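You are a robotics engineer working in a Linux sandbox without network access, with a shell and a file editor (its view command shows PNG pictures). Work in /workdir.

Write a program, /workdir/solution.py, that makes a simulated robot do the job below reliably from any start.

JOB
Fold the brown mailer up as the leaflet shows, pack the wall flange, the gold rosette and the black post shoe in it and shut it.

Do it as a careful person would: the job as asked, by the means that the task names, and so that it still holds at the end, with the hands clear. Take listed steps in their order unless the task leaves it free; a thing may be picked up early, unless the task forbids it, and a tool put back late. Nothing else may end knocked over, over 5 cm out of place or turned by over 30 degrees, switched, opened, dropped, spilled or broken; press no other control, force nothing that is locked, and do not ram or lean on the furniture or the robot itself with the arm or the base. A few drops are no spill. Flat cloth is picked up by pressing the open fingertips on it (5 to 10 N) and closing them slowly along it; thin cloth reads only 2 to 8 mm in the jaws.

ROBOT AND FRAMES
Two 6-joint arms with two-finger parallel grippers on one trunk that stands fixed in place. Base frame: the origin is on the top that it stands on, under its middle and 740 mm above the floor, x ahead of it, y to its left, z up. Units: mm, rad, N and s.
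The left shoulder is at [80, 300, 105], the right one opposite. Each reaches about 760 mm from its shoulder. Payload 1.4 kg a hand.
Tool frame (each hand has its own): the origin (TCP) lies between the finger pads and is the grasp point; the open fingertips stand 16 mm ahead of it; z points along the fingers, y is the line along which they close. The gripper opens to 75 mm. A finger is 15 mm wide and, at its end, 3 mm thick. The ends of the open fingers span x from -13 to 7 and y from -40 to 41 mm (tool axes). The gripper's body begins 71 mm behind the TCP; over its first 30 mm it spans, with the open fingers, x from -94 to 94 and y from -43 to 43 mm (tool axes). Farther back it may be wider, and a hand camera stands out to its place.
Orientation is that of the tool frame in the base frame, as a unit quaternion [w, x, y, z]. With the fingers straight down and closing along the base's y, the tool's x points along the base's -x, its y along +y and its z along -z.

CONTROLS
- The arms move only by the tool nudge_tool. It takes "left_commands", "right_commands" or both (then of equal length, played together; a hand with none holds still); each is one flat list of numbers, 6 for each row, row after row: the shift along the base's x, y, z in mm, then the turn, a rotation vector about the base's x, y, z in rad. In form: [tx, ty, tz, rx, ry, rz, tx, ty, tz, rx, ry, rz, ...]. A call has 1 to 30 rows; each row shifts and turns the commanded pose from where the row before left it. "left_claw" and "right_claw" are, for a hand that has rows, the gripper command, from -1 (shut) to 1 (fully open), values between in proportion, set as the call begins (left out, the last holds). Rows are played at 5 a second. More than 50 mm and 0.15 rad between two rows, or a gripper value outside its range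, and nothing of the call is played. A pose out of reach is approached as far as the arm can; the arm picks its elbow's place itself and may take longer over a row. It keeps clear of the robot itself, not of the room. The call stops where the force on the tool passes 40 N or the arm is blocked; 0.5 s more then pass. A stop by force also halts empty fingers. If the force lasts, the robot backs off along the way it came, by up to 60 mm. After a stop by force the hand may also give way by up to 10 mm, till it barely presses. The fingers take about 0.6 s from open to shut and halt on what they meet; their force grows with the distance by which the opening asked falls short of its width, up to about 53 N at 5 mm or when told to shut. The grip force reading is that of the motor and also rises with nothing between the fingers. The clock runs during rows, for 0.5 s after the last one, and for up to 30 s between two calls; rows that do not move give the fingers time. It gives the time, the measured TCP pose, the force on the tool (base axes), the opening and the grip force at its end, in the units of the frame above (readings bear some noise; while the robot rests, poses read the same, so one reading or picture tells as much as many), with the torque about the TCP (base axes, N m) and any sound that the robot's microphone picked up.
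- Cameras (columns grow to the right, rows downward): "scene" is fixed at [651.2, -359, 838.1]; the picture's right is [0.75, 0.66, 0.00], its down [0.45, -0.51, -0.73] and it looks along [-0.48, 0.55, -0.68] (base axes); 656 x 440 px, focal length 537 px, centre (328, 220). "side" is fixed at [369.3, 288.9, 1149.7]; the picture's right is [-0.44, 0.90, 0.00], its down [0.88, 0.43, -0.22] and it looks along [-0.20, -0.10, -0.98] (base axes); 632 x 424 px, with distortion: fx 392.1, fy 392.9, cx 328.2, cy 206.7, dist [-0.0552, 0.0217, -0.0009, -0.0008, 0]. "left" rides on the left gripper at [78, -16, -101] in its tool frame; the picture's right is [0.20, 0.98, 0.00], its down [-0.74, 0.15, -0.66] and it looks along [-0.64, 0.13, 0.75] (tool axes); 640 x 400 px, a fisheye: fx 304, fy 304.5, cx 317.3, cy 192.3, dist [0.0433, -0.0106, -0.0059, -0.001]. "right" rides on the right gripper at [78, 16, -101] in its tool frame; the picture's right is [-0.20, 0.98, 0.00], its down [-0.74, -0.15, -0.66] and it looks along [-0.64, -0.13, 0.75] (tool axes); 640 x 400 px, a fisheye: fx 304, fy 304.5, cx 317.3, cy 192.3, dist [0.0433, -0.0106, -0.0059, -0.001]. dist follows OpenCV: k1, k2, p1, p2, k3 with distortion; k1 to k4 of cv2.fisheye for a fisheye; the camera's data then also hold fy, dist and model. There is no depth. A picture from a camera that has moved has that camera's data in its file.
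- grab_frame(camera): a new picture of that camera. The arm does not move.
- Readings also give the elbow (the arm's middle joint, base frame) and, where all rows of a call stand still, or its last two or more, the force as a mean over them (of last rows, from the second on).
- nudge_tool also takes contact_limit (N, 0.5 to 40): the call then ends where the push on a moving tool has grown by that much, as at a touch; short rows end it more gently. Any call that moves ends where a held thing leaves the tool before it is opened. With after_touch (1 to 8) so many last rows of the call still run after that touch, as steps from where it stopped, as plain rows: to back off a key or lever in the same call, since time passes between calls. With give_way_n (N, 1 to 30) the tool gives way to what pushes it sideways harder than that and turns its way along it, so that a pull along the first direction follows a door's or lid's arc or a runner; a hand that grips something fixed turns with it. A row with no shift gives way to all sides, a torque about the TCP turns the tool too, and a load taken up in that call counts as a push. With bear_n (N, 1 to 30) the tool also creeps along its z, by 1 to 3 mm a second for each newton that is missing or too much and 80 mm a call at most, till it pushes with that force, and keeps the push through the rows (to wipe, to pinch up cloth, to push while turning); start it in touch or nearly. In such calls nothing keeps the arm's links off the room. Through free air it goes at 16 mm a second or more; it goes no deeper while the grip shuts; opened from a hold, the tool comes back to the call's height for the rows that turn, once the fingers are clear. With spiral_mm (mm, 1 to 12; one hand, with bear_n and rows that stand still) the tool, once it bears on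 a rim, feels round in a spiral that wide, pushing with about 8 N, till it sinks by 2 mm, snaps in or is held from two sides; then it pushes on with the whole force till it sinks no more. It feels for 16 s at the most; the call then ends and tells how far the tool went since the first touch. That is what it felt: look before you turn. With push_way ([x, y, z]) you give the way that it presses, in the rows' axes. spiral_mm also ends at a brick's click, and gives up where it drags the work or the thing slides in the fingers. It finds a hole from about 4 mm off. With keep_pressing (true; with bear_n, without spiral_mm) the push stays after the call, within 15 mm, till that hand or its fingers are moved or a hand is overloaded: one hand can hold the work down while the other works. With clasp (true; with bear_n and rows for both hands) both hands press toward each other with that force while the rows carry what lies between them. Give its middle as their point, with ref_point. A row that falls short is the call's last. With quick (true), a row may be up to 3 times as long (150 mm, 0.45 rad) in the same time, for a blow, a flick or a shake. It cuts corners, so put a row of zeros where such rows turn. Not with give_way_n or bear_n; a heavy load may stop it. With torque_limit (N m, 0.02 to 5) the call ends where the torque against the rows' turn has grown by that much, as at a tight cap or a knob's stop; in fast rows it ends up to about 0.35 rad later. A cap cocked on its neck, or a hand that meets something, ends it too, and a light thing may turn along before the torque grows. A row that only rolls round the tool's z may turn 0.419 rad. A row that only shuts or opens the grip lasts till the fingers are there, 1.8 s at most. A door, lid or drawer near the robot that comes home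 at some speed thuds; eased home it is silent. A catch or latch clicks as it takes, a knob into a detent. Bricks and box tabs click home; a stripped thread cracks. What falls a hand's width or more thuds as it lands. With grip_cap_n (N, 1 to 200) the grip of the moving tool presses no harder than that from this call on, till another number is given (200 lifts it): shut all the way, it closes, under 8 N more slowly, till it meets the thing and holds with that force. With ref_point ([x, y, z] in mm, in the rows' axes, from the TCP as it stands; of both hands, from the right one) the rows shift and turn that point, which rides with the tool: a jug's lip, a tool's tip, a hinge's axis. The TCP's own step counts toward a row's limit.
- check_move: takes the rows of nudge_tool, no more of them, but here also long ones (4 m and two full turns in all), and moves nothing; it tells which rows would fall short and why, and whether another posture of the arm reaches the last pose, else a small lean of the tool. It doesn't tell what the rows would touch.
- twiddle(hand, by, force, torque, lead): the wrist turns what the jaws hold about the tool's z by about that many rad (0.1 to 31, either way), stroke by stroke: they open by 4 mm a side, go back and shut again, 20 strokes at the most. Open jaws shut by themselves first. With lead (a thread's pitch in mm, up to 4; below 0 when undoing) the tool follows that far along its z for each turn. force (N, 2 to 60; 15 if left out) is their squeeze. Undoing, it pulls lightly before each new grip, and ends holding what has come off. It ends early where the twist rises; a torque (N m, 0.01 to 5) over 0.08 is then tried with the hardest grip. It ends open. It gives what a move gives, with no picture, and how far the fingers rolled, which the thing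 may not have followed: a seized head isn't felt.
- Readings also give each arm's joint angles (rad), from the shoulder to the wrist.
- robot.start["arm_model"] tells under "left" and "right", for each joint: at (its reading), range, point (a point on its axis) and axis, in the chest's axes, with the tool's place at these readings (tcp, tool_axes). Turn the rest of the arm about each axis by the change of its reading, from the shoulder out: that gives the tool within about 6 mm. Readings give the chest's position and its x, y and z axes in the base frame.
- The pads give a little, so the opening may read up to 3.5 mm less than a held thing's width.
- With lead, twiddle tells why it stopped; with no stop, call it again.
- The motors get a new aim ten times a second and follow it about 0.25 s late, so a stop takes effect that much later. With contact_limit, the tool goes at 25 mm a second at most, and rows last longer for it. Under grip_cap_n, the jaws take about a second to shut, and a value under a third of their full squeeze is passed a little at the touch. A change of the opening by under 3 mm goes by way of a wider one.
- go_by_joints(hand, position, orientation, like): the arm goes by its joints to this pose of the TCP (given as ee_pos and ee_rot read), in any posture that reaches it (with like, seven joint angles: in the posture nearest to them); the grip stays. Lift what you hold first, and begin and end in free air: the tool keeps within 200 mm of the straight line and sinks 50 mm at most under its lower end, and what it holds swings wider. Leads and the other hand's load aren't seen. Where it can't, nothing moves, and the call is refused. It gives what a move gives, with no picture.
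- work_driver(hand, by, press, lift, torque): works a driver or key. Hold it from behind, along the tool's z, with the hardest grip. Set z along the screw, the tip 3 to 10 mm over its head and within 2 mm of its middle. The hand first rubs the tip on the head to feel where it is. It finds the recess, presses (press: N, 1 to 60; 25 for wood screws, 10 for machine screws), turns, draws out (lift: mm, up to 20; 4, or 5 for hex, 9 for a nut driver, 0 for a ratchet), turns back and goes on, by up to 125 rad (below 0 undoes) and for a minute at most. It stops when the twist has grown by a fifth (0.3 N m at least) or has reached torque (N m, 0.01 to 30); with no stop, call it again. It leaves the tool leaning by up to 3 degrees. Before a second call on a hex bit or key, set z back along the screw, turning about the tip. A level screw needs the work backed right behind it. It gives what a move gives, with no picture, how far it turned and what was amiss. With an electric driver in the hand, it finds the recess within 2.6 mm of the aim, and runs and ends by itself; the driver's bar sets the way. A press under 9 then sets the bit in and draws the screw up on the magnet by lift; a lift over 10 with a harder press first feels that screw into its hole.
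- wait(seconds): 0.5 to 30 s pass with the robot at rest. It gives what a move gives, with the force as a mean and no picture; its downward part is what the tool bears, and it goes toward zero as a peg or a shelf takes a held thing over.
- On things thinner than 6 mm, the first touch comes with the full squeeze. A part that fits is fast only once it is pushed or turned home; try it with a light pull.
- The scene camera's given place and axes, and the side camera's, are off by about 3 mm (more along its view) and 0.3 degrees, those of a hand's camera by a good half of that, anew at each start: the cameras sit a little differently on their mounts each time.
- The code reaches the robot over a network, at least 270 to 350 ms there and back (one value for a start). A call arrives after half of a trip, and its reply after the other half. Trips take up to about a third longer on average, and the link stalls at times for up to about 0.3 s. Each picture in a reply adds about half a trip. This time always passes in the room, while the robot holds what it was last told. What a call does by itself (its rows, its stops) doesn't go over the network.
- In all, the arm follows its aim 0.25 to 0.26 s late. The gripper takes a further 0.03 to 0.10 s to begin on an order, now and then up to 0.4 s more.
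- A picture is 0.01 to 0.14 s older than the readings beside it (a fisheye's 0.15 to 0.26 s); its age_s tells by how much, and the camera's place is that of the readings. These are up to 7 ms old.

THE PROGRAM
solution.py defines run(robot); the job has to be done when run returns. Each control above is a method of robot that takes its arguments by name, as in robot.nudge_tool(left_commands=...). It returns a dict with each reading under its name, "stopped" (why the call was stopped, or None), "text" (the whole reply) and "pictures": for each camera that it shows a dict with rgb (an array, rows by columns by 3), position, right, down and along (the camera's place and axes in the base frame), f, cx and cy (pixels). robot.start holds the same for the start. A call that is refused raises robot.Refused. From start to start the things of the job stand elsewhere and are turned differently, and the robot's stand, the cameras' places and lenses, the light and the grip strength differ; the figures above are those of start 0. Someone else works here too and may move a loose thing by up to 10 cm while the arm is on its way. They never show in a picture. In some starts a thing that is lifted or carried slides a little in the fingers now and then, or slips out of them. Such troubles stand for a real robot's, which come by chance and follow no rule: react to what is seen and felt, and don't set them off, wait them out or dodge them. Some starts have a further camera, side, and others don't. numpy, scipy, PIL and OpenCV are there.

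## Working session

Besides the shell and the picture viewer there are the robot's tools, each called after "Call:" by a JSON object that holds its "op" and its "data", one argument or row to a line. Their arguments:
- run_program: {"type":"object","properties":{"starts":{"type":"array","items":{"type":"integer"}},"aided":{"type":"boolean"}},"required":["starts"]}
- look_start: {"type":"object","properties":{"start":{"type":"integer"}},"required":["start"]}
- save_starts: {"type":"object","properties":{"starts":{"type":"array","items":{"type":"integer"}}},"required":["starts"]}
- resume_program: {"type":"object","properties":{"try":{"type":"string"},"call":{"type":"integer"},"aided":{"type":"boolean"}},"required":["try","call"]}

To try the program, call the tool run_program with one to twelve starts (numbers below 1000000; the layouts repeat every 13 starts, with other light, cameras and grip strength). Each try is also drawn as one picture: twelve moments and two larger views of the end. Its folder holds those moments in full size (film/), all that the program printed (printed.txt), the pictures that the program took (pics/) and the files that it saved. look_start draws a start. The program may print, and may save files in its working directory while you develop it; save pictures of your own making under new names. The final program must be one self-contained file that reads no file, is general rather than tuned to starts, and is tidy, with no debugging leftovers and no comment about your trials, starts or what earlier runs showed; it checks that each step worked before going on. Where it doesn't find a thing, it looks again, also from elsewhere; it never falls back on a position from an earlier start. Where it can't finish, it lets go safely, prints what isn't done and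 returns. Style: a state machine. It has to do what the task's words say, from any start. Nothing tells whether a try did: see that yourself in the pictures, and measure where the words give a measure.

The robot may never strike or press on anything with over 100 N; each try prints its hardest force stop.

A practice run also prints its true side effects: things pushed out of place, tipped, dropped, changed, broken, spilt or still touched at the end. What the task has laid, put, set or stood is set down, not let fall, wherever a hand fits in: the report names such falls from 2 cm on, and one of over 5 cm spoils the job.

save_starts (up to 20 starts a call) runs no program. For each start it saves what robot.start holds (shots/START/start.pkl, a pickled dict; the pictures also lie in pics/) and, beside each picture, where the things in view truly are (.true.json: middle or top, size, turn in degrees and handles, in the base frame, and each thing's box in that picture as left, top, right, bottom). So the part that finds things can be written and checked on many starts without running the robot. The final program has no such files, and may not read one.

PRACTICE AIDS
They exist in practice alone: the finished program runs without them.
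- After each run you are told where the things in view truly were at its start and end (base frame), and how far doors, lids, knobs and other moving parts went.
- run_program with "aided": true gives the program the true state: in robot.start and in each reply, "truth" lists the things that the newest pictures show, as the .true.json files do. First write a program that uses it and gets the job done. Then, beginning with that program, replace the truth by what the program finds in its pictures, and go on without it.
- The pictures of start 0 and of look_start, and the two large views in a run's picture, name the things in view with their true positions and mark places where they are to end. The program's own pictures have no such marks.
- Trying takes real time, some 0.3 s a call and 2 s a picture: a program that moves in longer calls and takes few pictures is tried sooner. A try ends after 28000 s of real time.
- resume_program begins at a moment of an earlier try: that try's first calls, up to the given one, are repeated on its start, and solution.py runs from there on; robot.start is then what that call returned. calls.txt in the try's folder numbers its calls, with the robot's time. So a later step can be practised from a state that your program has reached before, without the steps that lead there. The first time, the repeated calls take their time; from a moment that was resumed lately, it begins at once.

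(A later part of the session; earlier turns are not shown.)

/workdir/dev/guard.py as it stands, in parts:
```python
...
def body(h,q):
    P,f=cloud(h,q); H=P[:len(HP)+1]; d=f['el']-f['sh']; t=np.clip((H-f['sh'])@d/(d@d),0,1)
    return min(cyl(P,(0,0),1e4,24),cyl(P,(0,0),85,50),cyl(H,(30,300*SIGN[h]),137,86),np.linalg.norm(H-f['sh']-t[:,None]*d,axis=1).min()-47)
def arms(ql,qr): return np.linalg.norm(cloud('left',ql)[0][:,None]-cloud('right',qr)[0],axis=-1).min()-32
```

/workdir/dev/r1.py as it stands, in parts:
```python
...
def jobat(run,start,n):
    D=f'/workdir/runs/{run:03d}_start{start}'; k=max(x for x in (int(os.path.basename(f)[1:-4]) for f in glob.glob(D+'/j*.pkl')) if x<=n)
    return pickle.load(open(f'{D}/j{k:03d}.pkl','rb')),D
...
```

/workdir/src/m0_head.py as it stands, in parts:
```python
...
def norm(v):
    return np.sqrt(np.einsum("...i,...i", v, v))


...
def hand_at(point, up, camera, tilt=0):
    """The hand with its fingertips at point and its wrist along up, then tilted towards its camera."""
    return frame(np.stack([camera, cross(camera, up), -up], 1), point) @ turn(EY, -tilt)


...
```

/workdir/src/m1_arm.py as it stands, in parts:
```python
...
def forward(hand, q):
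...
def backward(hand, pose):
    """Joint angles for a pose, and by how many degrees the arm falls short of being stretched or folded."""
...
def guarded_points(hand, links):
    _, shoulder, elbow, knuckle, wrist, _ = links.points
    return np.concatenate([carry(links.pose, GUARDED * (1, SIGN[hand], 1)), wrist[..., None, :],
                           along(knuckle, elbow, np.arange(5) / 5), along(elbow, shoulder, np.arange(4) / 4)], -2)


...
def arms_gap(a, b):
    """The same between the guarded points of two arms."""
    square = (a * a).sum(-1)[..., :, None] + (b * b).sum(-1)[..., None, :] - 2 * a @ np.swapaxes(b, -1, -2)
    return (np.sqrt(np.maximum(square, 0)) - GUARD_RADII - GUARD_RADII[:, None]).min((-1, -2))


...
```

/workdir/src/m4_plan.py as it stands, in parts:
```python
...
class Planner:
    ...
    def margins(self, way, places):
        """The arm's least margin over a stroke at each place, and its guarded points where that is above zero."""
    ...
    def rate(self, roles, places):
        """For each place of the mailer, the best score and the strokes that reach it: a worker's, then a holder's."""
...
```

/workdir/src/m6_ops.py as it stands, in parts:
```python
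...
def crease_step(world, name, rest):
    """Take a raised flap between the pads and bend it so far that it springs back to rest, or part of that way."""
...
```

```bash
cd /workdir; cat > /tmp/g1.py <<'E'
import sys; sys.path.insert(0,'/workdir/dev')
from r1 import *
for n in (187,211,259):
    j,D=jobat(86,15608,n); w=j.world; pl=j.body.planner
    st=crease_step(w,'front',93)
    sc,ch=pl.rate(st.roles,w.place[None]); way=ch[0][0]
    m,pts=pl.margins(way,w.place[None])
    o=j.body.arms[OTHER[way.hand]]
    heading = vec(cos(28), SIGN[o.hand] * sin(28), 0)
    rest = hand_at(vec(60, 300 * SIGN[o.hand], 150) + 300 * heading, EZ, -heading, 25)
    q=backward(o.hand,rest)[0]
    g=guarded_points(o.hand,forward(o.hand,q))
    print(n,sc,m,arms_gap(pts[0],g).round(),q.round(2),o.q.round(2))
    a=pts[0][-1]; dd=norm(a[:,None]-g[None])-GUARD_RADII[:,None]-GUARD_RADII; i,k=np.unravel_index(dd.argmin(),dd.shape); print(i,k,a[i].round(),g[k].round())
E
./R /tmp/g1.py; grep -A200 'forced outside' runs/086_start15603/log.txt | grep -E '^(>|##|!!|  =)' | cut -c1-200 | head -50;  grep -A400 'forced outside' runs/086_start15607/log.txt | grep -E '^(>|##|!!|  =)' | cut -c1-200 | head -30
```

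```text
187 [14.1] [26.6] [129. 136. 123.  81.   6.] [-0.5 -0.2  1.8  1.   1.6 -0. ] [-0.5 -0.1  1.8  1.1  1.6 -0. ]
14 22 [ 97. 207. 169.] [ 69. 305. 170.]
211 [10.9] [28.2] [188. 167. 168. 101.  64.] [-0.5 -0.2  1.8  1.   1.6 -0. ] [-0.5 -0.1  1.8  1.1  1.6 -0. ]
13 22 [ 95. 181.  86.] [ 69. 305. 170.]
259 [6.9] [5.8] [219. 209. 190. 134.  74.] [-0.5 -0.2  1.8  1.   1.6 -0. ] [-0.5 -0.1  1.8  1.1  1.6 -0. ]
14 22 [ 63. 134. 167.] [ 69. 305. 170.]
> 743 shut 26 left m24 heading=225 tilt=15 [  0.   8. 143.]
  = 756 t1655 look (216,6,-91) err -8,2,-0.0  front=88 back=86 lid=64 tuck=48/34! Rw=88 Lw=88
> 756 reopen 21 right m18 lean=55 tilt=20 out=34 [ 64. -66.  89.] | left m22 s=-1 lean=30 tilt=0 [-94. -20.  76.]
  = 776 t1694 look (217,6,-91) err -7,2,0.0  front=87? back=86? lid=41 tuck=44/34! Rw=88 Lw=87
> 776 tuck_in 25 left m24 spot=15 lean=35 [ -9. -18. 176.] | right m21 s=1 lean=40 tilt=0 [ 94. -20.  76.]
  = 811 t1762 look (218,7,-91) err -6,2,-0.2  front=86 back=91 lid=68 tuck=31 Rw=88 Lw=87
> 811 reopen 23 right m19 lean=45 tilt=40 out=14 [ 66. -60.  80.] | left m22 s=-1 lean=30 tilt=0 [-94. -20.  76.]
  = 831 t1804 look (217,7,-91) err -8,2,0.1  front=88 back=85 lid=41 tuck=32/45! Rw=89 Lw=87
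> 831 tuck_in 25 right m25 spot=0 lean=35 [ -6. -12. 182.] | left m21 s=-1 lean=40 tilt=0 [-94. -20.  76.]
  = 869 t1874 look (216,4,-91) err -7,3,-0.1  front=90? back=90 lid=65 tuck=33 Rw=88 Lw=86
> 869 reopen 23 right m20 lean=45 tilt=40 out=14 [ 66. -57.  87.] | left m22 s=-1 lean=30 tilt=0 [-94. -20.  76.]
  = 890 t1916 look (214,3,-91) err -9,2,0.2  front=88 back=87 lid=39 tuck=40 Rw=89 Lw=87
> 890 tuck_in 25 left m24 spot=15 lean=35 [ -9. -17. 179.] | right m21 s=1 lean=40 tilt=0 [ 94. -20.  76.]
  = 927 t1986 look (216,4,-91) err -8,3,-0.4  front=88 back=91 lid=68 tuck=31 Rw=88 Lw=86
> 927 reopen 22 right m19 lean=45 tilt=40 out=14 [ 66. -61.  79.] | left m22 s=-1 lean=30 tilt=0 [-94. -20.  76.]
  = 947 t2027 look (216,3,-91) err -8,2,-0.0  front=87 back=85? lid=41 tuck=32/45! Rw=89 Lw=87
> 947 tuck_in 25 right m25 spot=0 lean=35 [ -6. -12. 182.] | left m21 s=-1 lean=40 tilt=0 [-94. -20.  76.]
  = 986 t2097 look (215,3,-91) err -9,3,-0.1  front=89? back=89 lid=65/70! tuck=32 Rw=88 Lw=87
> 986 reopen 23 right m20 lean=45 tilt=40 out=14 [ 66. -54.  89.] | left m22 s=-1 lean=30 tilt=0 [-94. -20.  76.]
> 931 shut 26 right m24 heading=0 tilt=15 [  0.   8. 143.]
  = 944 t2007 look (189,-8,-100) err 5,-0,0.1  front=87? back=85 lid=67 tuck=46/20! Rw=89 Lw=83/89!
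> 944 reopen 15 left m18 lean=55 tilt=20 out=34 [-64. -67.  86.] | right m22 s=1 lean=30 tilt=0 [ 94. -20.  76.]
  = 968 t2048 look (189,-8,-100) err 4,-1,-0.2  front=87 back=85 lid=43 tuck=42/20! Rw=89 Lw=89
> 968 tuck_in 25 right m24 spot=15 lean=35 [  9. -18. 175.] | left m21 s=-1 lean=40 tilt=0 [-94. -20.  76.]
  = 1003 t2112 look (189,-9,-100) err 5,0,-0.2  front=86? back=88 lid=70 tuck=20? Rw=89 Lw=89
> 1003 reopen 14 left m15 lean=55 tilt=20 out=24 [-64. -66.  87.] | right m22 s=1 lean=30 tilt=0 [ 94. -20.  76.]
  = 1023 t2152 look (189,-8,-100) err 4,-0,-0.0  front=87? back=86? lid=36 tuck=23 Rw=87 Lw=87
> 1023 tuck_in 25 right m24 spot=15 lean=35 [  9.  -6. 190.] | left m21 s=-1 lean=40 tilt=0 [-94. -20.  76.]
  = 1055 t2218 look (188,-9,-100) err 4,-0,-0.3  front=86? back=87 lid=70 tuck=20? Rw=88 Lw=88
> 1055 reopen 14 left m15 lean=55 tilt=20 out=24 [-64. -65.  88.] | right m22 s=1 lean=30 tilt=0 [ 94. -20.  76.]
  = 1075 t2257 look (187,-9,-100) err 2,0,-0.2  front=87 back=85? lid=38 tuck=23 Rw=88 Lw=88
> 1075 tuck_in 25 right m24 spot=15 lean=35 [  9.  -6. 189.] | left m21 s=-1 lean=40 tilt=0 [-94. -20.  76.]
!! 1080 Setback in shutting the lid: the mailer is not where it was.
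  = 1087 t2277 look (206,-16,-109) err 2,-0,0.2  front=88? back=85 lid=38 tuck=21 Rw=89 Lw=87
> 1087 tuck_in 25 right m24 spot=15 lean=35 [  9.  -4. 190.] | left m21 s=-1 lean=40 tilt=0 [-94. -20.  76.]
  = 1119 t2340 look (206,-17,-109) err 2,-0,0.3  front=86? back=86 lid=70 tuck=21? Rw=89 Lw=87
  = 1123 t2349 look (206,-17,-109) err 2,-0,0.3  front=87? back=85? lid=72 tuck=20 Rw=88 Lw=88
!! 1123 Setback in shutting the lid: there is no way to lift the lid again.
  = 1127 t2357 look (206,-17,-109) err 2,-0,0.4  front=86 back=87 lid=69 tuck=20 Rw=88 Lw=88
!! 1127 Setback in shutting the lid: there is no way to lift the lid again.
  = 1131 t2363 look (207,-17,-109) err 3,-0,0.2  front=88 back=85 lid=72 tuck=18/23! Rw=87 Lw=88
!! 1131 Setback in shutting the lid: there is no way to lift the lid again.
  = 1135 t2368 look (204,-17,-109) err 0,0,0.4  front=88 back=86 lid=71 tuck=21 Rw=87 Lw=88
!! 1135 Setback in shutting the lid: there is no way to lift the lid again.
  = 1139 t2374 look (206,-17,-109) err 2,0,0.3  front=88 back=85 lid=72 tuck=19/23! Rw=85/89! Lw=88
!! 1139 Setback in shutting the lid: there is no way to lift the lid again.
  = 1143 t2380 look (204,-17,-109) err 0,0,0.4  front=87 back=86 lid=71 tuck=22 Rw=84/89! Lw=88
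!! 1143 Setback in shutting the lid: there is no way to lift the lid again.
  = 1147 t2385 look (206,-17,-109) err 2,0,0.4  front=88 back=85 lid=72 tuck=20 Rw=81/89! Lw=88
```

```bash
cd /workdir; for d in runs/086_start*; do echo $(basename $d) $(grep -E '^(>|  =)' $d/log.txt | grep -B1 -m1 'tuck_in' | head -1 | cut -c1-150); done; cat src/m0_head.py src/m2_mailer.py
```

```text
086_start15600 = 742 t1595 look (166,-1,-87) err -2,0,0.1 front=90? back=89 lid=39 tuck=53 Rw=97/88! Lw=88
086_start15601 = 840 t1810 look (223,0,-93) err -8,4,0.4 front=87? back=87 lid=41 tuck=54 Rw=88 Lw=89
086_start15602 = 794 t1670 look (171,-10,-86) err -4,-4,-0.1 front=86 back=87 lid=41 tuck=54 Rw=89 Lw=87
086_start15603 = 776 t1694 look (217,6,-91) err -7,2,0.0 front=87? back=86? lid=41 tuck=44/34! Rw=88 Lw=87
086_start15605 = 732 t1502 look (208,-24,-95) err -5,-4,0.3 front=86? back=87? lid=44 tuck=54 Rw=97/88! Lw=89
086_start15606 = 763 t1655 look (150,-12,-88) err -1,5,-0.4 front=87 back=87 lid=39 tuck=52 Rw=88 Lw=87
086_start15607 = 968 t2048 look (189,-8,-100) err 4,-1,-0.2 front=87 back=85 lid=43 tuck=42/20! Rw=89 Lw=89
086_start15608
086_start15609 = 770 t1702 look (192,-9,-98) err -4,4,0.2 front=85? back=84 lid=44 tuck=53 Rw=88 Lw=89
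086_start15610 = 755 t1605 look (201,-31,-84) err -2,-4,0.6 front=86 back=86 lid=42 tuck=54 Rw=89 Lw=88
086_start15611 = 907 t1935 look (184,-20,-88) err 1,1,-0.0 front=89 back=89 lid=40 tuck=53 Rw=89 Lw=87
086_start15612 = 838 t1792 look (224,7,-89) err 4,-4,0.3 front=90? back=90? lid=39 tuck=53 Rw=90 Lw=86
"""Fold a roll-end mailer, pack three fittings in it and shut it.

Lengths are in mm, angles in degrees (joint angles in rad). A pose is a 4 x 4 matrix. A hand's pose
is that of the point midway between its fingertips, with the tool's axes.
"""
import itertools
import re
from collections import Counter
from contextlib import suppress
from dataclasses import dataclass, field, replace
from enum import Enum
from functools import cached_property, lru_cache, partial

import cv2
import numpy as np
from scipy.linalg import block_diag
from scipy.spatial.transform import Rotation

LEFT, RIGHT = "left", "right"
HANDS = (LEFT, RIGHT)
SIGN = {LEFT: 1.0, RIGHT: -1.0}
OTHER = {LEFT: RIGHT, RIGHT: LEFT}
EX, EY, EZ = np.eye(3)


class Setback(Exception):
    """A step did not go as planned; it may be tried again after a new look."""


class Lost(Setback):
    """A part is not where it was last seen."""

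    def __init__(self, name):
        super().__init__(f"the {name} is not where it was")
        self.name = name


class Unseen(Setback):
    """The mailer cannot be made out as it is expected to stand."""


class GiveUp(Exception):
    """The job cannot be finished."""


# ------------------------------------------------------------------------------------ geometry

def sin(angle):
    return np.sin(np.radians(angle))


def cos(angle):
    return np.cos(np.radians(angle))


def wrap(angle):
    return (angle + 180) % 360 - 180


def vec(*values):
    return np.array(values, float)


def norm(v):
    return np.sqrt(np.einsum("...i,...i", v, v))


def cross(a, b):
    return a[..., [1, 2, 0]] * b[..., [2, 0, 1]] - a[..., [2, 0, 1]] * b[..., [1, 2, 0]]


def grid(*values):
    return np.array(list(itertools.product(*values)), float)


def rotation(axis, radians):
    """Rotation matrices about one unit axis, for any array of angles."""
    x, y, z = axis
    k = np.array([[0, -z, y], [z, 0, -x], [-y, x, 0]])
    a = np.asarray(radians, float)[..., None, None]
    return np.eye(3) + np.sin(a) * k + (1 - np.cos(a)) * (k @ k)


def rotvec(matrix):
    return Rotation.from_matrix(matrix).as_rotvec()


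def frame(axes, origin):
    axes, origin = np.asarray(axes, float), np.asarray(origin, float)
    out = np.zeros(np.broadcast_shapes(axes.shape[:-2], origin.shape[:-1]) + (4, 4))
    out[..., :3, :3], out[..., :3, 3], out[..., 3, 3] = axes, origin, 1
    return out


def shift(offset):
    return frame(np.eye(3), offset)


def turn(axis, angle, about=(0, 0, 0)):
    """A turn about the line along axis through the point about."""
    r = rotation(axis, np.radians(angle))
    return frame(r, about - r @ np.asarray(about, float))


def twist(values):
    """The pose for a shift and a rotation vector, given as six numbers."""
    return frame(Rotation.from_rotvec(values[3:], degrees=True).as_matrix(), values[:3])


def inverse(pose):
    r = np.swapaxes(pose[..., :3, :3], -1, -2)
    return frame(r, -(r @ pose[..., :3, 3:])[..., 0])


def carry(pose, points):
    """Points (n x 3) given in a pose's axes, in the axes that the pose is given in."""
    return points @ np.swapaxes(pose[..., :3, :3], -1, -2) + pose[..., None, :3, 3]


def on_table(place):
    """The pose of a place (x, y, yaw) on the table."""
    place = np.asarray(place, float)
    return frame(rotation(EZ, np.radians(place[..., 2])), place * (1, 1, 0))


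def blend(a, b, steps):
    """Poses on the straight way from a (left out) to b."""
    t = np.arange(1, steps + 1)[:, None] / steps
    spin = Rotation.from_rotvec(t * rotvec(b[:3, :3] @ a[:3, :3].T)).as_matrix()
    return list(frame(spin @ a[:3, :3], a[:3, 3] + t * (b[:3, 3] - a[:3, 3])))


def hand_at(point, up, camera, tilt=0):
    """The hand with its fingertips at point and its wrist along up, then tilted towards its camera."""
    return frame(np.stack([camera, cross(camera, up), -up], 1), point) @ turn(EY, -tilt)


def cylinder_gap(points, centre, radius, top):
    out = np.hypot(points[..., 0] - centre[0], points[..., 1] - centre[1]) - radius
    over = points[..., 2] - top
    return np.hypot(np.maximum(out, 0), np.maximum(over, 0)) + np.minimum(np.maximum(out, over), 0)


def block_gap(points, pose, half):
    d = np.abs((points - pose[:3, 3]) @ pose[:3, :3]) - half
    return norm(np.maximum(d, 0)) + np.minimum(d.max(-1), 0)


# -------------------------------------------------------------------------------------- mailer
# The mailer's own axes: the origin is under the middle of its base, y points to the lid, z up.

CARD = 3.0


@dataclass
class Panel:
    """A convex piece of the blank, hinged to its parent; out points from the hinge across the piece."""
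    parent: str
    hinge: np.ndarray
    out: np.ndarray
    outline: np.ndarray

    def __post_init__(self):
        self.hinge, self.out = vec(*self.hinge, CARD / 2), vec(*self.out, 0)
        self.axis = cross(self.out, EZ)
        ring = np.array(self.outline, float)
        edges = np.roll(ring, -1, 0) - ring
        if (ring[:, 0] * edges[:, 1] - ring[:, 1] * edges[:, 0]).sum() < 0:
            ring = ring[::-1]
            edges = np.roll(ring, -1, 0) - ring
        self.outline = ring
        self.normals = edges[:, ::-1] * (1, -1) / norm(edges)[:, None]
        self.reach = (self.normals * ring).sum(1)

    def covers(self, point):
        return (self.normals @ point < self.reach).all()


def cut_blank():
    def strip(half, near, far):
        return [(-half, near), (half, near), (half, far), (-half, far)]

    tuck = [(82.5, 237.3), (82.5, 281), (79.8, 291), (72.5, 298.3), (62.5, 301)]
    panels = {"base": Panel("", (0, 0), (0, 1), strip(98.2, -56.5, 56.5)),
              "front": Panel("base", (0, -56.5), (0, -1), strip(95, -56.5, -127)),
              "back": Panel("base", (0, 56.5), (0, 1), strip(95, 56.5, 127.5)),
              "lid": Panel("back", (0, 127.5), (0, 1), strip(87, 127.5, 237.3)),
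              "tuck": Panel("lid", (0, 237.3), (0, 1), tuck + [(-x, y) for x, y in tuck[::-1]])}
    ear = np.array([(95, 59.5), (143, 59.5), (147, 63), (147, 108.5), (123, 123.5), (95, 125.5)])
    wing = np.array([(87, 130.5), (97, 132), (108, 136.5), (120, 144), (127, 150), (140, 165), (149, 177.5),
                     (149, 208), (87, 229.5)])
    for s in (1, -1):
        def side(parent, near, far, half_near, half_far):
            return Panel(parent, (s * near, 0), (s, 0), [(s * near, -half_near), (s * far, -half_far),
                                                         (s * far, half_far), (s * near, half_near)])

        panels["front ear", s] = Panel("front", (s * 95, -86), (s, 0), ear * (s, -1))
        panels["back ear", s] = Panel("back", (s * 95, 86), (s, 0), ear * (s, 1))
        panels["wing", s] = Panel("lid", (s * 87, 193), (s, 0), wing * (s, 1))
        panels["outer", s] = side("base", 98.2, 169.2, 57.5, 57.5)
        panels["top", s] = side(("outer", s), 169.2, 176, 53, 53)
        panels["inner", s] = side(("top", s), 176, 245, 53, 48)
    return panels


PANELS = cut_blank()
HINGES = [name for name in PANELS if name != "base"]


def kind(name):
    return name if isinstance(name, str) else name[0]


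def unfold(angles):
    """For each panel, the pose that takes it from the flat blank to where these hinge angles put it."""
    return panel_poses(tuple(angles[name] for name in HINGES))


@lru_cache(500)
def panel_poses(angles):
    poses = {"base": np.eye(4)}
    for name, angle in zip(HINGES, angles):
        panel = PANELS[name]
        poses[name] = poses[panel.parent] @ turn(panel.axis, angle, panel.hinge)
    return poses


def card_gap(angles, centres, radii, skip=()):
    """The least gap between spheres, given in the mailer's axes, and its panels."""
    points, gap = np.ascontiguousarray(centres.reshape(-1, 3).T), 1e6
    for name, pose in unfold(angles).items():
        if name not in skip:
            panel, local = PANELS[name], pose[:3, :3].T @ (points - pose[:3, 3:])
            beyond = (panel.normals @ local[:2] - panel.reach[:, None]).max(0, initial=0)
            gap = np.minimum(gap, beyond ** 2 + (local[2] - CARD / 2) ** 2)
    return (np.sqrt(gap).reshape(centres.shape[:-1]) - radii).min(-1) - CARD / 2


def card_points(angles, spacing=45):
    """Points along all edges of the mailer, in its own axes."""
    points = []
    for name, pose in unfold(angles).items():
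        ring = PANELS[name].outline
        for a, b in zip(ring, np.roll(ring, -1, 0)):
            n = int(norm(b - a) // spacing) + 1
            points.append(carry(pose, along(vec(*a, CARD / 2), vec(*b, CARD / 2), np.arange(n) / n)))
    return np.vstack(points)


def side_wall(s):
    """The panels that make up a finished side wall."""
    return [(part, s) for part in ("outer", "top", "inner", "front ear", "back ear")]


def is_locked(angles, s):
    return angles["outer", s] > 80 and angles["top", s] + angles["inner", s] > 170


def free_hinges(angles):
    return [name for name in HINGES if not any(is_locked(angles, s) and name in side_wall(s) for s in (1, -1))]


def set_after(held):
    """The angle to which a crease springs back after being held at an angle."""
    return 0.63 * (held - 8)


def held_for(rest):
    return rest / 0.63 + 8


# --------------------------------------------------------------------------------------- parts

@dataclass
class Part:
    """A round fitting whose outer wall is as high as rim."""
    width: float
    height: float
    rim: float
    circles: list       # the radius and height of its round edges
    berth: tuple        # where it goes in the mailer


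FLANGE, ROSETTE, SHOE = "wall flange", "gold rosette", "black post shoe"
PARTS = {FLANGE: Part(54, 17, 10, [(27, 8), (21, 13), (12.5, 17)], (43, 21)),
         ROSETTE: Part(50, 17, 8, [(25, 6), (20, 9), (14, 12)], (-44, 22)),
         SHOE: Part(48, 16, 14, [(24, 14), (24, 3), (12, 16)], (0, -15))}
BOARD = vec(110, 260, 15)       # the board that they lie on, in a row
LADEN_BOARD = BOARD * (0.5, 0.5, 2.2)       # how far it reaches from the middle of its underside, with the parts on it
```

```bash
cd /workdir; cat src/m3_sight.py src/m3b_parts.py
```

```text
# --------------------------------------------------------------------------------------- sight

FIXED_SPHERES = np.array([(-0.16 * z, 0, z, 26) for z in range(60, 700, 25)] + [(0, 0, 15, 52)]
                         + [(x, y, z, 45) for y in (300, -300) for x, z in ((60, 25), (60, 70), (70, 110), (20, 0), (85, 0))], float)
VIEW_DOUBT = vec(0.7, 0.7, 0.7, 0.15, 0.15, 0.15)
DEGREE = np.pi / 180


class Camera:
    """A camera, fixed or on an arm, and how it sits on its mount."""

    def __init__(self, name, arm=None):
        self.name, self.arm, self.offsets = name, arm, np.zeros(6)
        self.doubt = vec(1.5, 1.5, 1.5, 0.17, 0.17, 0.17) if arm else vec(3, 3, 6, 0.3, 0.3, 0.3)


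class View:
    """A picture, where it was taken from and which parts of the robot may be in the way."""

    def __init__(self, camera, picture, arms):
        self.camera, self.offsets = camera, np.zeros(6)
        self.focal, self.centre = vec(picture["f"], picture.get("fy", picture["f"])), vec(picture["cx"], picture["cy"])
        self.fisheye, self.dist = picture.get("model") == "fisheye", picture.get("dist", np.zeros(5))
        axes = np.stack([picture[key] for key in ("right", "down", "along")], 1)
        self.mount = frame(Rotation.from_matrix(axes).as_matrix(), picture["position"])
        if camera.arm:
            self.q = camera.arm.q
            self.mount = inverse(forward(camera.arm.hand, self.q).pose) @ self.mount
        logs = np.log(cv2.GaussianBlur(picture["rgb"].astype(np.float32), (0, 0), 0.5) + 8)
        # brightness, the yellowness that tells card from wood in any light, and the warmth that tells the parts from both
        self.shades = logs @ np.float32([[0.4, -1, 1], [0.5, 2, 0], [0.1, -1, -1]])
        self.size = vec(*logs.shape[1::-1])
        spheres = [arm_spheres(arm.hand, arm.links(), arm.opening, arm.loaded) for arm in arms.values()]
        centres = carry(inverse(self.pose), np.vstack([c for c, _ in spheres] + [FIXED_SPHERES[:, :3]]))
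        radii = np.concatenate([r for _, r in spheres] + [FIXED_SPHERES[:, 3]]) + 2
        ahead = (centres[:, 2] > 0) & (norm(centres) > radii + 22)
        self.blockers = centres[ahead], radii[ahead]

    @property
    def pose(self):
        arm = self.camera.arm
        return (arm.links(self.q).pose if arm else np.eye(4)) @ self.mount @ twist(self.camera.offsets + self.offsets)

    def pixels(self, points):
        """Where points given in the camera's axes show in the picture."""
        x, y, z = np.moveaxis(points, -1, 0)
        k = self.dist
        if self.fisheye:
            r = np.hypot(x, y) + 1e-6
            t = np.arctan2(r, z)
            t2 = np.minimum(t * t, 1.7)
            scale = t * (1 + t2 * (k[0] + t2 * (k[1] + t2 * (k[2] + t2 * k[3])))) / r
            u, v = x * scale, y * scale
        else:
            x, y = x / np.maximum(z, 1), y / np.maximum(z, 1)
            r2 = np.minimum(x * x + y * y, 2)
            scale = 1 + r2 * (k[0] + r2 * (k[1] + r2 * k[4]))
            u = x * scale + 2 * k[2] * x * y + k[3] * (r2 + 2 * x * x)
            v = y * scale + k[2] * (r2 + 2 * y * y) + 2 * k[3] * x * y
        return np.stack([u, v], -1) * self.focal + self.centre

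    def frames(self, pixels, margin=4):
        return ((pixels > margin) & (pixels < self.size - margin)).all(-1)

    def shows(self, points):
        """Whether points given in the camera's axes are in the picture and not behind the robot."""
        centres, radii = self.blockers
        length = norm(points)
        nearest = (points / length[:, None]) @ centres.T
        hidden = ((centres ** 2).sum(1) - nearest ** 2 < radii ** 2) & (nearest > 0) & (nearest - radii < length[:, None])
        return self.frames(self.pixels(points)) & ~hidden.any(1)

    @cached_property
    def blocked(self):
        """1 where the picture shows the robot."""
        mask = np.zeros(self.shades.shape[:2], np.float32)
        for centre, radius in zip(*self.blockers):
            cv2.circle(mask, np.int32(self.pixels(centre)), int(self.focal[0] * radius / norm(centre)), 1, -1)
        return mask

    @cached_property
    def grain(self):
        """The way that the brightness changes at each pixel, as the cosine and sine of twice its angle; shorter where it is faint."""
        x, y = (cv2.Sobel(self.shades[..., 0], -1, *order) / 8 for order in ((1, 0), (0, 1)))
        tensor = cv2.GaussianBlur(np.dstack([x * x - y * y, 2 * x * y, x * x + y * y]), (0, 0), 1.0)
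        return tensor[..., :2] / (tensor[..., 2:] + 0.025 ** 2)

    @cached_property
    def card_map(self):
        """1 where the picture has the colour of card, -1 where it has not, 0 where it cannot tell."""
        table = carry(inverse(self.pose), grid(range(-40, 300, 20), range(-500, 501, 20), [0]))
        yellow = cv2.GaussianBlur(self.shades[..., 1], (0, 0), 1.5)
        wood = np.percentile(np.append(sample(yellow, self.pixels(table[self.shows(table)])), yellow[::40, ::40]), 40)
        card = np.clip((yellow - wood) / 0.04 - 1, -1, 1) * (1 - self.blocked)
        card[[0, -1]], card[:, [0, -1]] = 0, 0
        return card

    def cardness(self, points):
        """How well each set of rim points, given in the camera's axes, parts what looks like card from what does not."""
        inside, outside = np.split(sample(self.card_map, self.pixels(points.astype(np.float32))), 2, -1)
        return (inside - outside).mean(-1)


def sample(image, pixels):
    """The values of an image at any array of pixels."""
    flat = pixels.reshape(-1, 2).astype(np.float32)
    rows = np.resize(flat, (len(flat) // 1024 + 1, 1024, 2)) if len(flat) else np.zeros((1, 1, 2), np.float32)
    values = cv2.remap(image, rows, None, cv2.INTER_LINEAR, borderMode=cv2.BORDER_REPLICATE)
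    return values.reshape(-1, *image.shape[2:])[:len(flat)].reshape(pixels.shape[:-1] + image.shape[2:])


class Outline:
    """Points along the edges of all panels of the flat blank, and the planes that bound the panels."""
    SPACING = 7.0

    def __init__(self):
        self.names = list(PANELS)
        rows = []
        for i, (name, panel) in enumerate(PANELS.items()):
            for a, b, normal in zip(panel.outline, np.roll(panel.outline, -1, 0), panel.normals):
                count = max(round(norm(b - a) / self.SPACING), 1)
                for point in along(a, b, (np.arange(count) + 0.5) / count):
                    joined = [k for k, (other, piece) in enumerate(PANELS.items()) if piece.covers(point + 0.5 * normal)
                              and (other == panel.parent or piece.parent == name)]
                    if not self.is_notched(name, point):
                        rows.append((*point, *normal, i, max(joined + [i]) if joined else 0))
        rows = np.array(rows)
        self.points, self.normals = np.pad(rows[:, :2], ((0, 0), (0, 1))), np.pad(rows[:, 2:4], ((0, 0), (0, 1)))
        self.panel, self.crease = rows[:, 4].astype(int), rows[:, 5].astype(int)
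        self.planes = np.zeros((len(PANELS), 2 + max(len(p.outline) for p in PANELS.values()), 4))
        self.planes[:] = (0, 0, 1, CARD)
        for planes, panel in zip(self.planes, PANELS.values()):
            planes[1] = (0, 0, -1, 0)
            planes[2:2 + len(panel.reach)] = np.c_[panel.normals, 0 * panel.reach, panel.reach]
        self.hangs = np.eye(len(PANELS), dtype=bool)        # [i, j]: panel i turns with crease j
        for i, name in enumerate(self.names[1:], 1):
            self.hangs[i] |= self.hangs[self.names.index(PANELS[name].parent)]

    @staticmethod
    def is_notched(name, point):
        """The front wall's thumb notch and the inner walls' tabs leave the plain outline."""
        x, y = np.abs(point)
        return (name == "front" and x < 13 and y > 120) or (kind(name) == "inner" and x > 244 and 17 < y < 43)

    def cast(self, poses, rays):
        """How far along each ray from the origin the card begins (inf for nowhere), and which way it faces there."""
        normals = self.planes[..., :3] @ np.swapaxes(poses[:, :3, :3], 1, 2)
        reach = self.planes[..., 3] + (normals * poses[:, None, :3, 3]).sum(-1)
        depth, facing = np.full(len(rays), np.inf), np.zeros((len(rays), 3))
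        for panel, normal, offset in zip(PANELS.values(), normals, reach):
            count = 2 + len(panel.reach)
            slope = normal[:count] @ rays.T + 1e-9
            crossing = offset[:count, None] / slope
            enter = np.where(slope < 0, crossing, 0).max(0)
            hit = (enter < np.where(slope > 0, crossing, np.inf).min(0)) & (enter < depth)
            depth[hit], facing[hit] = enter[hit], normal[0] * np.sign(slope[0, hit])[:, None]
        return depth, facing


OUTLINE = Outline()


class Edges:
    """Those edges of the mailer that a view should show, as points in the camera's axes."""

    def __init__(self, view, place, angles, unsure=()):
        o = OUTLINE
        self.view, self.box = view, inverse(view.pose) @ on_table(place)
        self.poses = self.box @ np.array(list(unfold(angles).values()))
        bend = np.array([0.0] + [angles[name] for name in HINGES])[o.crease]
        left_out = o.hangs[:, [o.names.index(name) for name in unsure]].any(1)
        picked = np.flatnonzero(((o.crease == 0) | (bend > 20)) & ~left_out[o.panel])
        picked, face = np.tile(picked, 2), np.repeat((0.0, CARD), len(picked))
        pose = self.poses[o.panel[picked]]
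        inset = face / 2 * np.tan(np.radians(np.minimum(bend[picked], 120) / 2))
        local = o.points[picked] + face[:, None] * EZ - inset[:, None] * o.normals[picked]
        points = (pose[:, :3, :3] @ local[..., None])[..., 0] + pose[:, :3, 3]
        out, up = (pose[:, :3, :3] @ o.normals[picked, :, None])[..., 0], pose[:, :3, 2] * np.sign(face - 1)[:, None]
        keep = np.flatnonzero(((points * out).sum(1) < 0) | ((points * up).sum(1) < 0))
        keep = keep[view.shows(points[keep])]
        points, picked, tangents = points[keep], picked[keep], cross(out, up)[keep]
        length = norm(points)
        rays = points / length[:, None]
        across = cross(rays, tangents)
        self.weights = norm(across)
        across /= self.weights[:, None] + 1e-9
        aside = 2.5 / view.focal[0] * across
        depth, facing = (a.reshape(3, len(rays), *a.shape[1:]) for a in
                         o.cast(self.poses, np.vstack([rays, rays - aside, rays + aside])))
        card = np.isfinite(depth[1:]) * 1.0
        step = np.abs(np.subtract(*np.minimum(depth[1:], 1e4)))
        keep = (depth[0] > length - 2) & (self.weights > 0.35) & ((step > 12) | ((facing[1] * facing[2]).sum(1) < 0.9))
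        self.points, self.across, self.weights, self.panel = points[keep], across[keep], self.weights[keep], o.panel[picked[keep]]
        self.side = (card[0] - card[1])[keep]       # 1 where there is card on the near side only, -1 on the far side only
        self.pixels = view.pixels(self.points)
        tangents = view.pixels(self.points + 0.5 * tangents[keep]) - self.pixels
        self.tangents = tangents / norm(tangents)[:, None]
        normals = self.tangents[:, ::-1] * (1, -1)
        self.scale = 2 * ((view.pixels(self.points + 0.5 * self.across) - self.pixels) * normals).sum(1)      # px per mm
        self.normals, self.scale = normals * np.sign(self.scale)[:, None], np.abs(self.scale)

    def evidence(self, reach):
        """Offsets across the edges, up to reach pixels, and for each edge and offset how much speaks for an edge there."""
        offsets = np.arange(-2 * np.ceil(reach) - 8, 2 * np.ceil(reach) + 9) / 2
        spots = (self.pixels[:, None, None] + offsets[:, None, None] * self.normals[:, None, None]
                 + np.arange(-2, 3, 2)[:, None] * self.tangents[:, None, None])
        light, yellow, _ = np.moveaxis(sample(self.view.shades, spots).mean(2), -1, 0)
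        count = len(offsets) - 16

        def at(values, offset):
            return values[:, 8 + offset:8 + offset + count]

        rise = at(light, 2) - at(light, -2) - 0.25 * (at(light, 6) - at(light, -6))
        rise = rise ** 2 / (rise ** 2 + 0.06 ** 2)
        drop = sum(at(yellow, -k) - at(yellow, k) for k in (2, 4, 6)) / 3
        drop = np.tanh(self.side[:, None] * drop / 0.07)
        return at(offsets[None], 0)[0], 1.5 * rise - 0.6 + np.where(self.side[:, None], 1.5 * drop - 0.5, 0)

    def support(self, slack=1.0):
        """For each edge, what speaks for it within slack pixels."""
        offsets, evidence = self.evidence(slack)
        return self.weights * (evidence - 0.5 * (offsets / slack) ** 2).max(1, initial=-9)

    def turning(self, axis, about):
        """By how many pixels each edge moves per degree of a turn."""
        return self.scale * (cross(axis, self.points - about) * self.across).sum(1) * DEGREE

    def shifting(self, direction):
        return self.scale * (self.across @ direction)

    def slopes(self):
        """How the edges move with the mailer's place, with its hinge angles, with the camera and with its arm."""
        view, box, camera, seen = self.view, self.box, self.view.camera, inverse(self.view.pose)
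        slopes = {"place": [self.shifting(axis) for axis in seen[:3, :2].T] + [self.turning(box[:3, 2], box[:3, 3])]}
        for i, (name, pose) in enumerate(zip(HINGES, self.poses[1:]), 1):
            panel = PANELS[name]
            slopes[name] = [OUTLINE.hangs[self.panel, i] * self.turning(pose[:3, :3] @ panel.axis, carry(pose, panel.hinge[None]))]
        slopes[view] = slopes[camera] = [-self.shifting(axis) for axis in np.eye(3)] + [-self.turning(axis, 0) for axis in np.eye(3)]
        if camera.arm:
            links = camera.arm.links(view.q)
            points, axes = carry(seen, np.array(links.points)), np.array(links.axes) @ seen[:3, :3].T
            slopes[camera.arm] = ([-self.turning(axis, point) / DEGREE for axis, point in zip(axes, points)]
                                  + [-self.shifting(axis) for axis in seen[:3, :3].T]
                                  + [-self.turning(axis, points[0]) for axis in seen[:3, :3].T])
        return slopes


def rim_points(angles):
    """Points a little inside the mailer's cut edges, then as many a little outside, in its own axes."""
    o = OUTLINE
    cut = np.flatnonzero(o.crease == 0)[::3]
    poses = np.array(list(unfold(angles).values()))[o.panel[cut]]
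    inside, outside = (carry(poses, (o.points[cut] + away * o.normals[cut] + CARD / 2 * EZ)[:, None]) for away in (-12, 12))
    free = card_gap(angles, outside, 0) > 6
    return np.vstack([inside[free, 0], outside[free, 0]])


def cardness(views, places, points):
    """How well rim points, set at each of these places, part what looks like card in the views from what does not."""
    return np.concatenate([sum(view.cardness(carry(inverse(view.pose) @ on_table(batch), points)) for view in views)
                           for batch in np.array_split(places, len(places) // 2000 + 1)])


def spans_of(sizes, first=0):
    ends = first + np.cumsum(list(sizes.values()), dtype=int)
    return {key: np.arange(end - size, end) for (key, size), end in zip(sizes.items(), ends)}


class Tracker:
    """Estimates the mailer's place and hinge angles along with the offsets of arms and cameras, and how sure it is of them."""

    def __init__(self, world, cameras):
        self.world = world
        self.devices = cameras + [camera.arm for camera in cameras if camera.arm]
        doubts = {"place": (20, 20, 6), **dict.fromkeys(HINGES, (0.3,)), **{device: device.doubt for device in self.devices}}
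        self.spans = spans_of({key: len(doubt) for key, doubt in doubts.items()})
        self.covariance = np.diag(np.concatenate(list(doubts.values())) ** 2)
        self.state = np.zeros(len(self.covariance))

    @property
    def state(self):
        return np.concatenate([self.world.place, [self.world.angles[name] for name in HINGES]] + [d.offsets for d in self.devices])

    @state.setter
    def state(self, values):
        self.world.place = values[self.spans["place"]]
        self.world.angles.update({name: values[self.spans[name][0]] for name in HINGES})
        for device in self.devices:
            device.offsets = values[self.spans[device]]

    def loosen(self, doubts):
        for key, doubt in doubts.items():
            self.covariance[self.spans[key], self.spans[key]] += np.square(doubt)

    def edges(self, views, unsure=()):
        return [Edges(view, self.world.place, self.world.angles, unsure) for view in views]

    def support(self, views, slack=1.0, unsure=(), only=None):
        """How much of the edges, or of those that turn with one crease, the views should show, and what speaks for them."""
        amount = total = 0.0
        for edges in self.edges(views, unsure):
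            counted = 1 if only is None else OUTLINE.hangs[edges.panel, OUTLINE.names.index(only)]
            amount, total = amount + (counted * edges.weights).sum(), total + (counted * edges.support(slack)).sum()
        return amount, total

    def fit(self, views, blurs, unsure=()):
        """Adjust everything till the model's edges lie on those in the views; returns the covariance that is left."""
        size = len(self.covariance)
        spans = {**self.spans, **spans_of(dict.fromkeys(views, 6), size)}
        root = block_diag(np.linalg.cholesky(self.covariance), *[np.diag(VIEW_DOUBT)] * len(views))
        start, change = np.pad(self.state, (0, 6 * len(views))), np.zeros(len(root))
        for view in views:
            view.offsets = np.zeros(6)
        for blur in blurs:
            slopes, weights, evidence = [], [], []
            for edges in self.edges(views, unsure):
                slopes.append(np.zeros((len(edges.points), len(root))))
                for key, columns in edges.slopes().items():
                    slopes[-1][:, spans[key]] = np.transpose(columns)
                offsets, speaks = edges.evidence(3 * blur + 2)
                weights.append(0.25 * edges.weights)
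                evidence.append(speaks)
            slopes, weights, likely = np.vstack(slopes) @ root, np.concatenate(weights), np.exp(1.3 * np.vstack(evidence))
            step = np.zeros(len(root))
            for _ in range(6):
                away = offsets - (slopes @ step)[:, None]
                share = likely * np.exp(-0.5 * (away / blur) ** 2) + 1e-9
                share /= share.sum(1, keepdims=True)
                pull = (share * away).sum(1)
                sharp = np.clip(1 - ((share * away ** 2).sum(1) - pull ** 2) / blur ** 2, 0.1, 1)
                hessian = slopes.T @ (slopes * (weights * sharp / blur ** 2)[:, None]) + np.eye(len(root))
                step += np.linalg.solve(hessian, slopes.T @ (weights * pull / blur ** 2) - change - step)
            change += step
            values = start + root @ change
            self.state = values[:size]
            for view in views:
                view.offsets = values[spans[view]]
        return (root @ np.linalg.solve(hessian, root.T))[:size, :size]

    def search(self, views, places, unsure=(), count=6):
        """Try the mailer at these places; the most card-like are fitted, and the best of those becomes its place."""
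        scores, before, trials = cardness(views, places, rim_points(self.world.angles)), self.state, []
        for _ in range(count):
            self.world.place = best = places[scores.argmax()]
            scores[norm((places - best)[:, :2]) + 2 * np.abs(wrap(places[:, 2] - best[2])) < 30] = -np.inf
            self.fit(views, (12, 7, 4, 2), unsure)
            trials.append((self.support(views, 2, unsure)[1], self.world.place))
            self.state = before
        self.world.place = max(trials, key=lambda trial: trial[0])[1]

    def sweep(self, views, name, low, high, unsure):
        """Set a hinge to the angle in this range that the views speak for most, and near ties to what was expected."""
        expected, scores = self.world.angles[name], {}
        for self.world.angles[name] in np.arange(low, high + 1, 3.0):
            angle = self.world.angles[name]
            scores[angle] = self.support(views, 3, unsure)[1] - np.interp(abs(angle - expected), (0, 25, 150), (0, 10, 18))
        self.world.angles[name] = max(scores, key=scores.get)

    def bears_out(self, views, least, unsure=(), only=None):
        amount, total = self.support(views, 1.5, unsure, only)
        return total > 0.3 * amount + least

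    def update(self, views, ranges, places=None):
        """Take the views in, with some hinges anywhere in their ranges; tells whether the model fits them.

        If it does not, nothing is changed. If it does, the hinges that the views show well are taken off ranges."""
        before, expected, unsure = self.state, dict(self.world.angles), [name for name in HINGES if name in ranges]
        if places is not None:
            self.search(views, places, unsure)
        offsets = self.state[3 + len(HINGES):]

        def refit():
            self.state = np.r_[self.state[:3 + len(HINGES)], offsets]
            return self.fit(views, (6, 3, 1.5, 1), unsure)

        self.fit(views, (12, 7, 4, 2), unsure)
        while unsure:
            name = unsure.pop(0)
            self.sweep(views, name, *ranges[name], unsure)
        covariance = refit()
        unsure = [name for name in ranges if not self.bears_out(views, 3, only=name)]
        if unsure:
            self.world.angles.update({name: expected[name] for name in unsure})
            covariance = refit()
        if not self.bears_out(views, 10, unsure):
            self.state = before
            return False
        self.covariance = covariance
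        for name in set(ranges) - set(unsure):
            del ranges[name]
        return True

    def align_wrist(self, view):
        """A first guess of a wrist's offsets, from a view of the mailer by its camera."""
        arm, points = view.camera.arm, carry(self.world.pose, rim_points(self.world.angles))
        offsets = np.pad(np.radians(grid(*[np.arange(-12, 12.1, 1.5)] * 3)), ((0, 0), (3, 6)))
        poses = forward(arm.hand, view.q + offsets[:, :6] + sag(arm.hand, view.q)).pose
        arm.offsets = offsets[view.cardness(carry(inverse(poses @ view.mount), points)).argmax()]


RING = np.stack([cos(np.arange(0, 360, 15)), sin(np.arange(0, 360, 15)), np.zeros(24)], 1)


def likeness(view, name, spots, slack):
    """For a part at each spot: how much of it the view would show, how round the picture is there and how well its colour fits."""
    part, seen = PARTS[name], inverse(view.pose)
    eye = view.pose[:3, 3] - spots
    gap = np.maximum(slack, 1.5 * norm(eye) / view.focal[0])[:, None, None]

    def circle(radius, height):
        return view.pixels(carry(seen, spots[:, None] + radius * RING + height * EZ).astype(np.float32))

    def roundness(pixels):
        x, y = np.moveaxis(np.roll(pixels, 1, 1) - np.roll(pixels, -1, 1), -1, 0)
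        grain = sample(view.grain, pixels)
        return ((y * y - x * x) * grain[..., 0] - 2 * x * y * grain[..., 1]) / (x * x + y * y + 1e-6)

    far = (eye @ RING.T < part.width / 2)[..., None]
    inside, outside = (circle(part.width / 2 + side * gap, far * part.rim) for side in (-1, 1))
    light, yellow, warm = np.moveaxis(sample(view.shades, inside) - sample(view.shades, outside), -1, 0)
    gold, black = np.tanh((yellow + warm) / 0.7), np.tanh(-light / 0.8)
    tint = {ROSETTE: 1.2 * gold, SHOE: 1.3 * black - np.maximum(gold, 0),
            FLANGE: 0.6 + 0.4 * np.tanh((np.abs(light) - warm) / 0.25) - np.maximum(gold, 0)}[name]
    rounds = np.mean([roundness(circle(radius, height)) for radius, height in part.circles], 0)
    shown = view.frames(inside) & (sample(view.blocked, inside) == 0)
    return shown.mean(1), (rounds * shown).mean(1), (tint * shown).mean(1)


def find_part(views, name, spots):
    """The best fit of a part near any of these spots, and how good it is (from 0 to 1)."""
    def rate(spots, slack):
        shown, rounds, tint = np.sum([np.concatenate([likeness(view, name, batch, slack) for batch in np.array_split(spots, len(spots) // 3000 + 1)], 1)
                                      for view in views], 0)
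        return np.maximum(rounds, 0) * np.maximum(tint, 0) / np.maximum(shown + 0.1, 0.8) ** 2

    scores, found = rate(spots, 5), []
    for _ in range(3):
        spot = spots[scores.argmax()]
        scores[norm(spots - spot) < 14] = -1
        for step, slack in ((2, 3), (0.7, 2)):
            near = spot + step * grid(range(-3, 4), range(-3, 4), [0])
            fits = rate(near, slack)
            spot = near[fits.argmax()]
        found.append((spot, np.sqrt(fits.max())))
    return max(found, key=lambda fit: fit[1])
```

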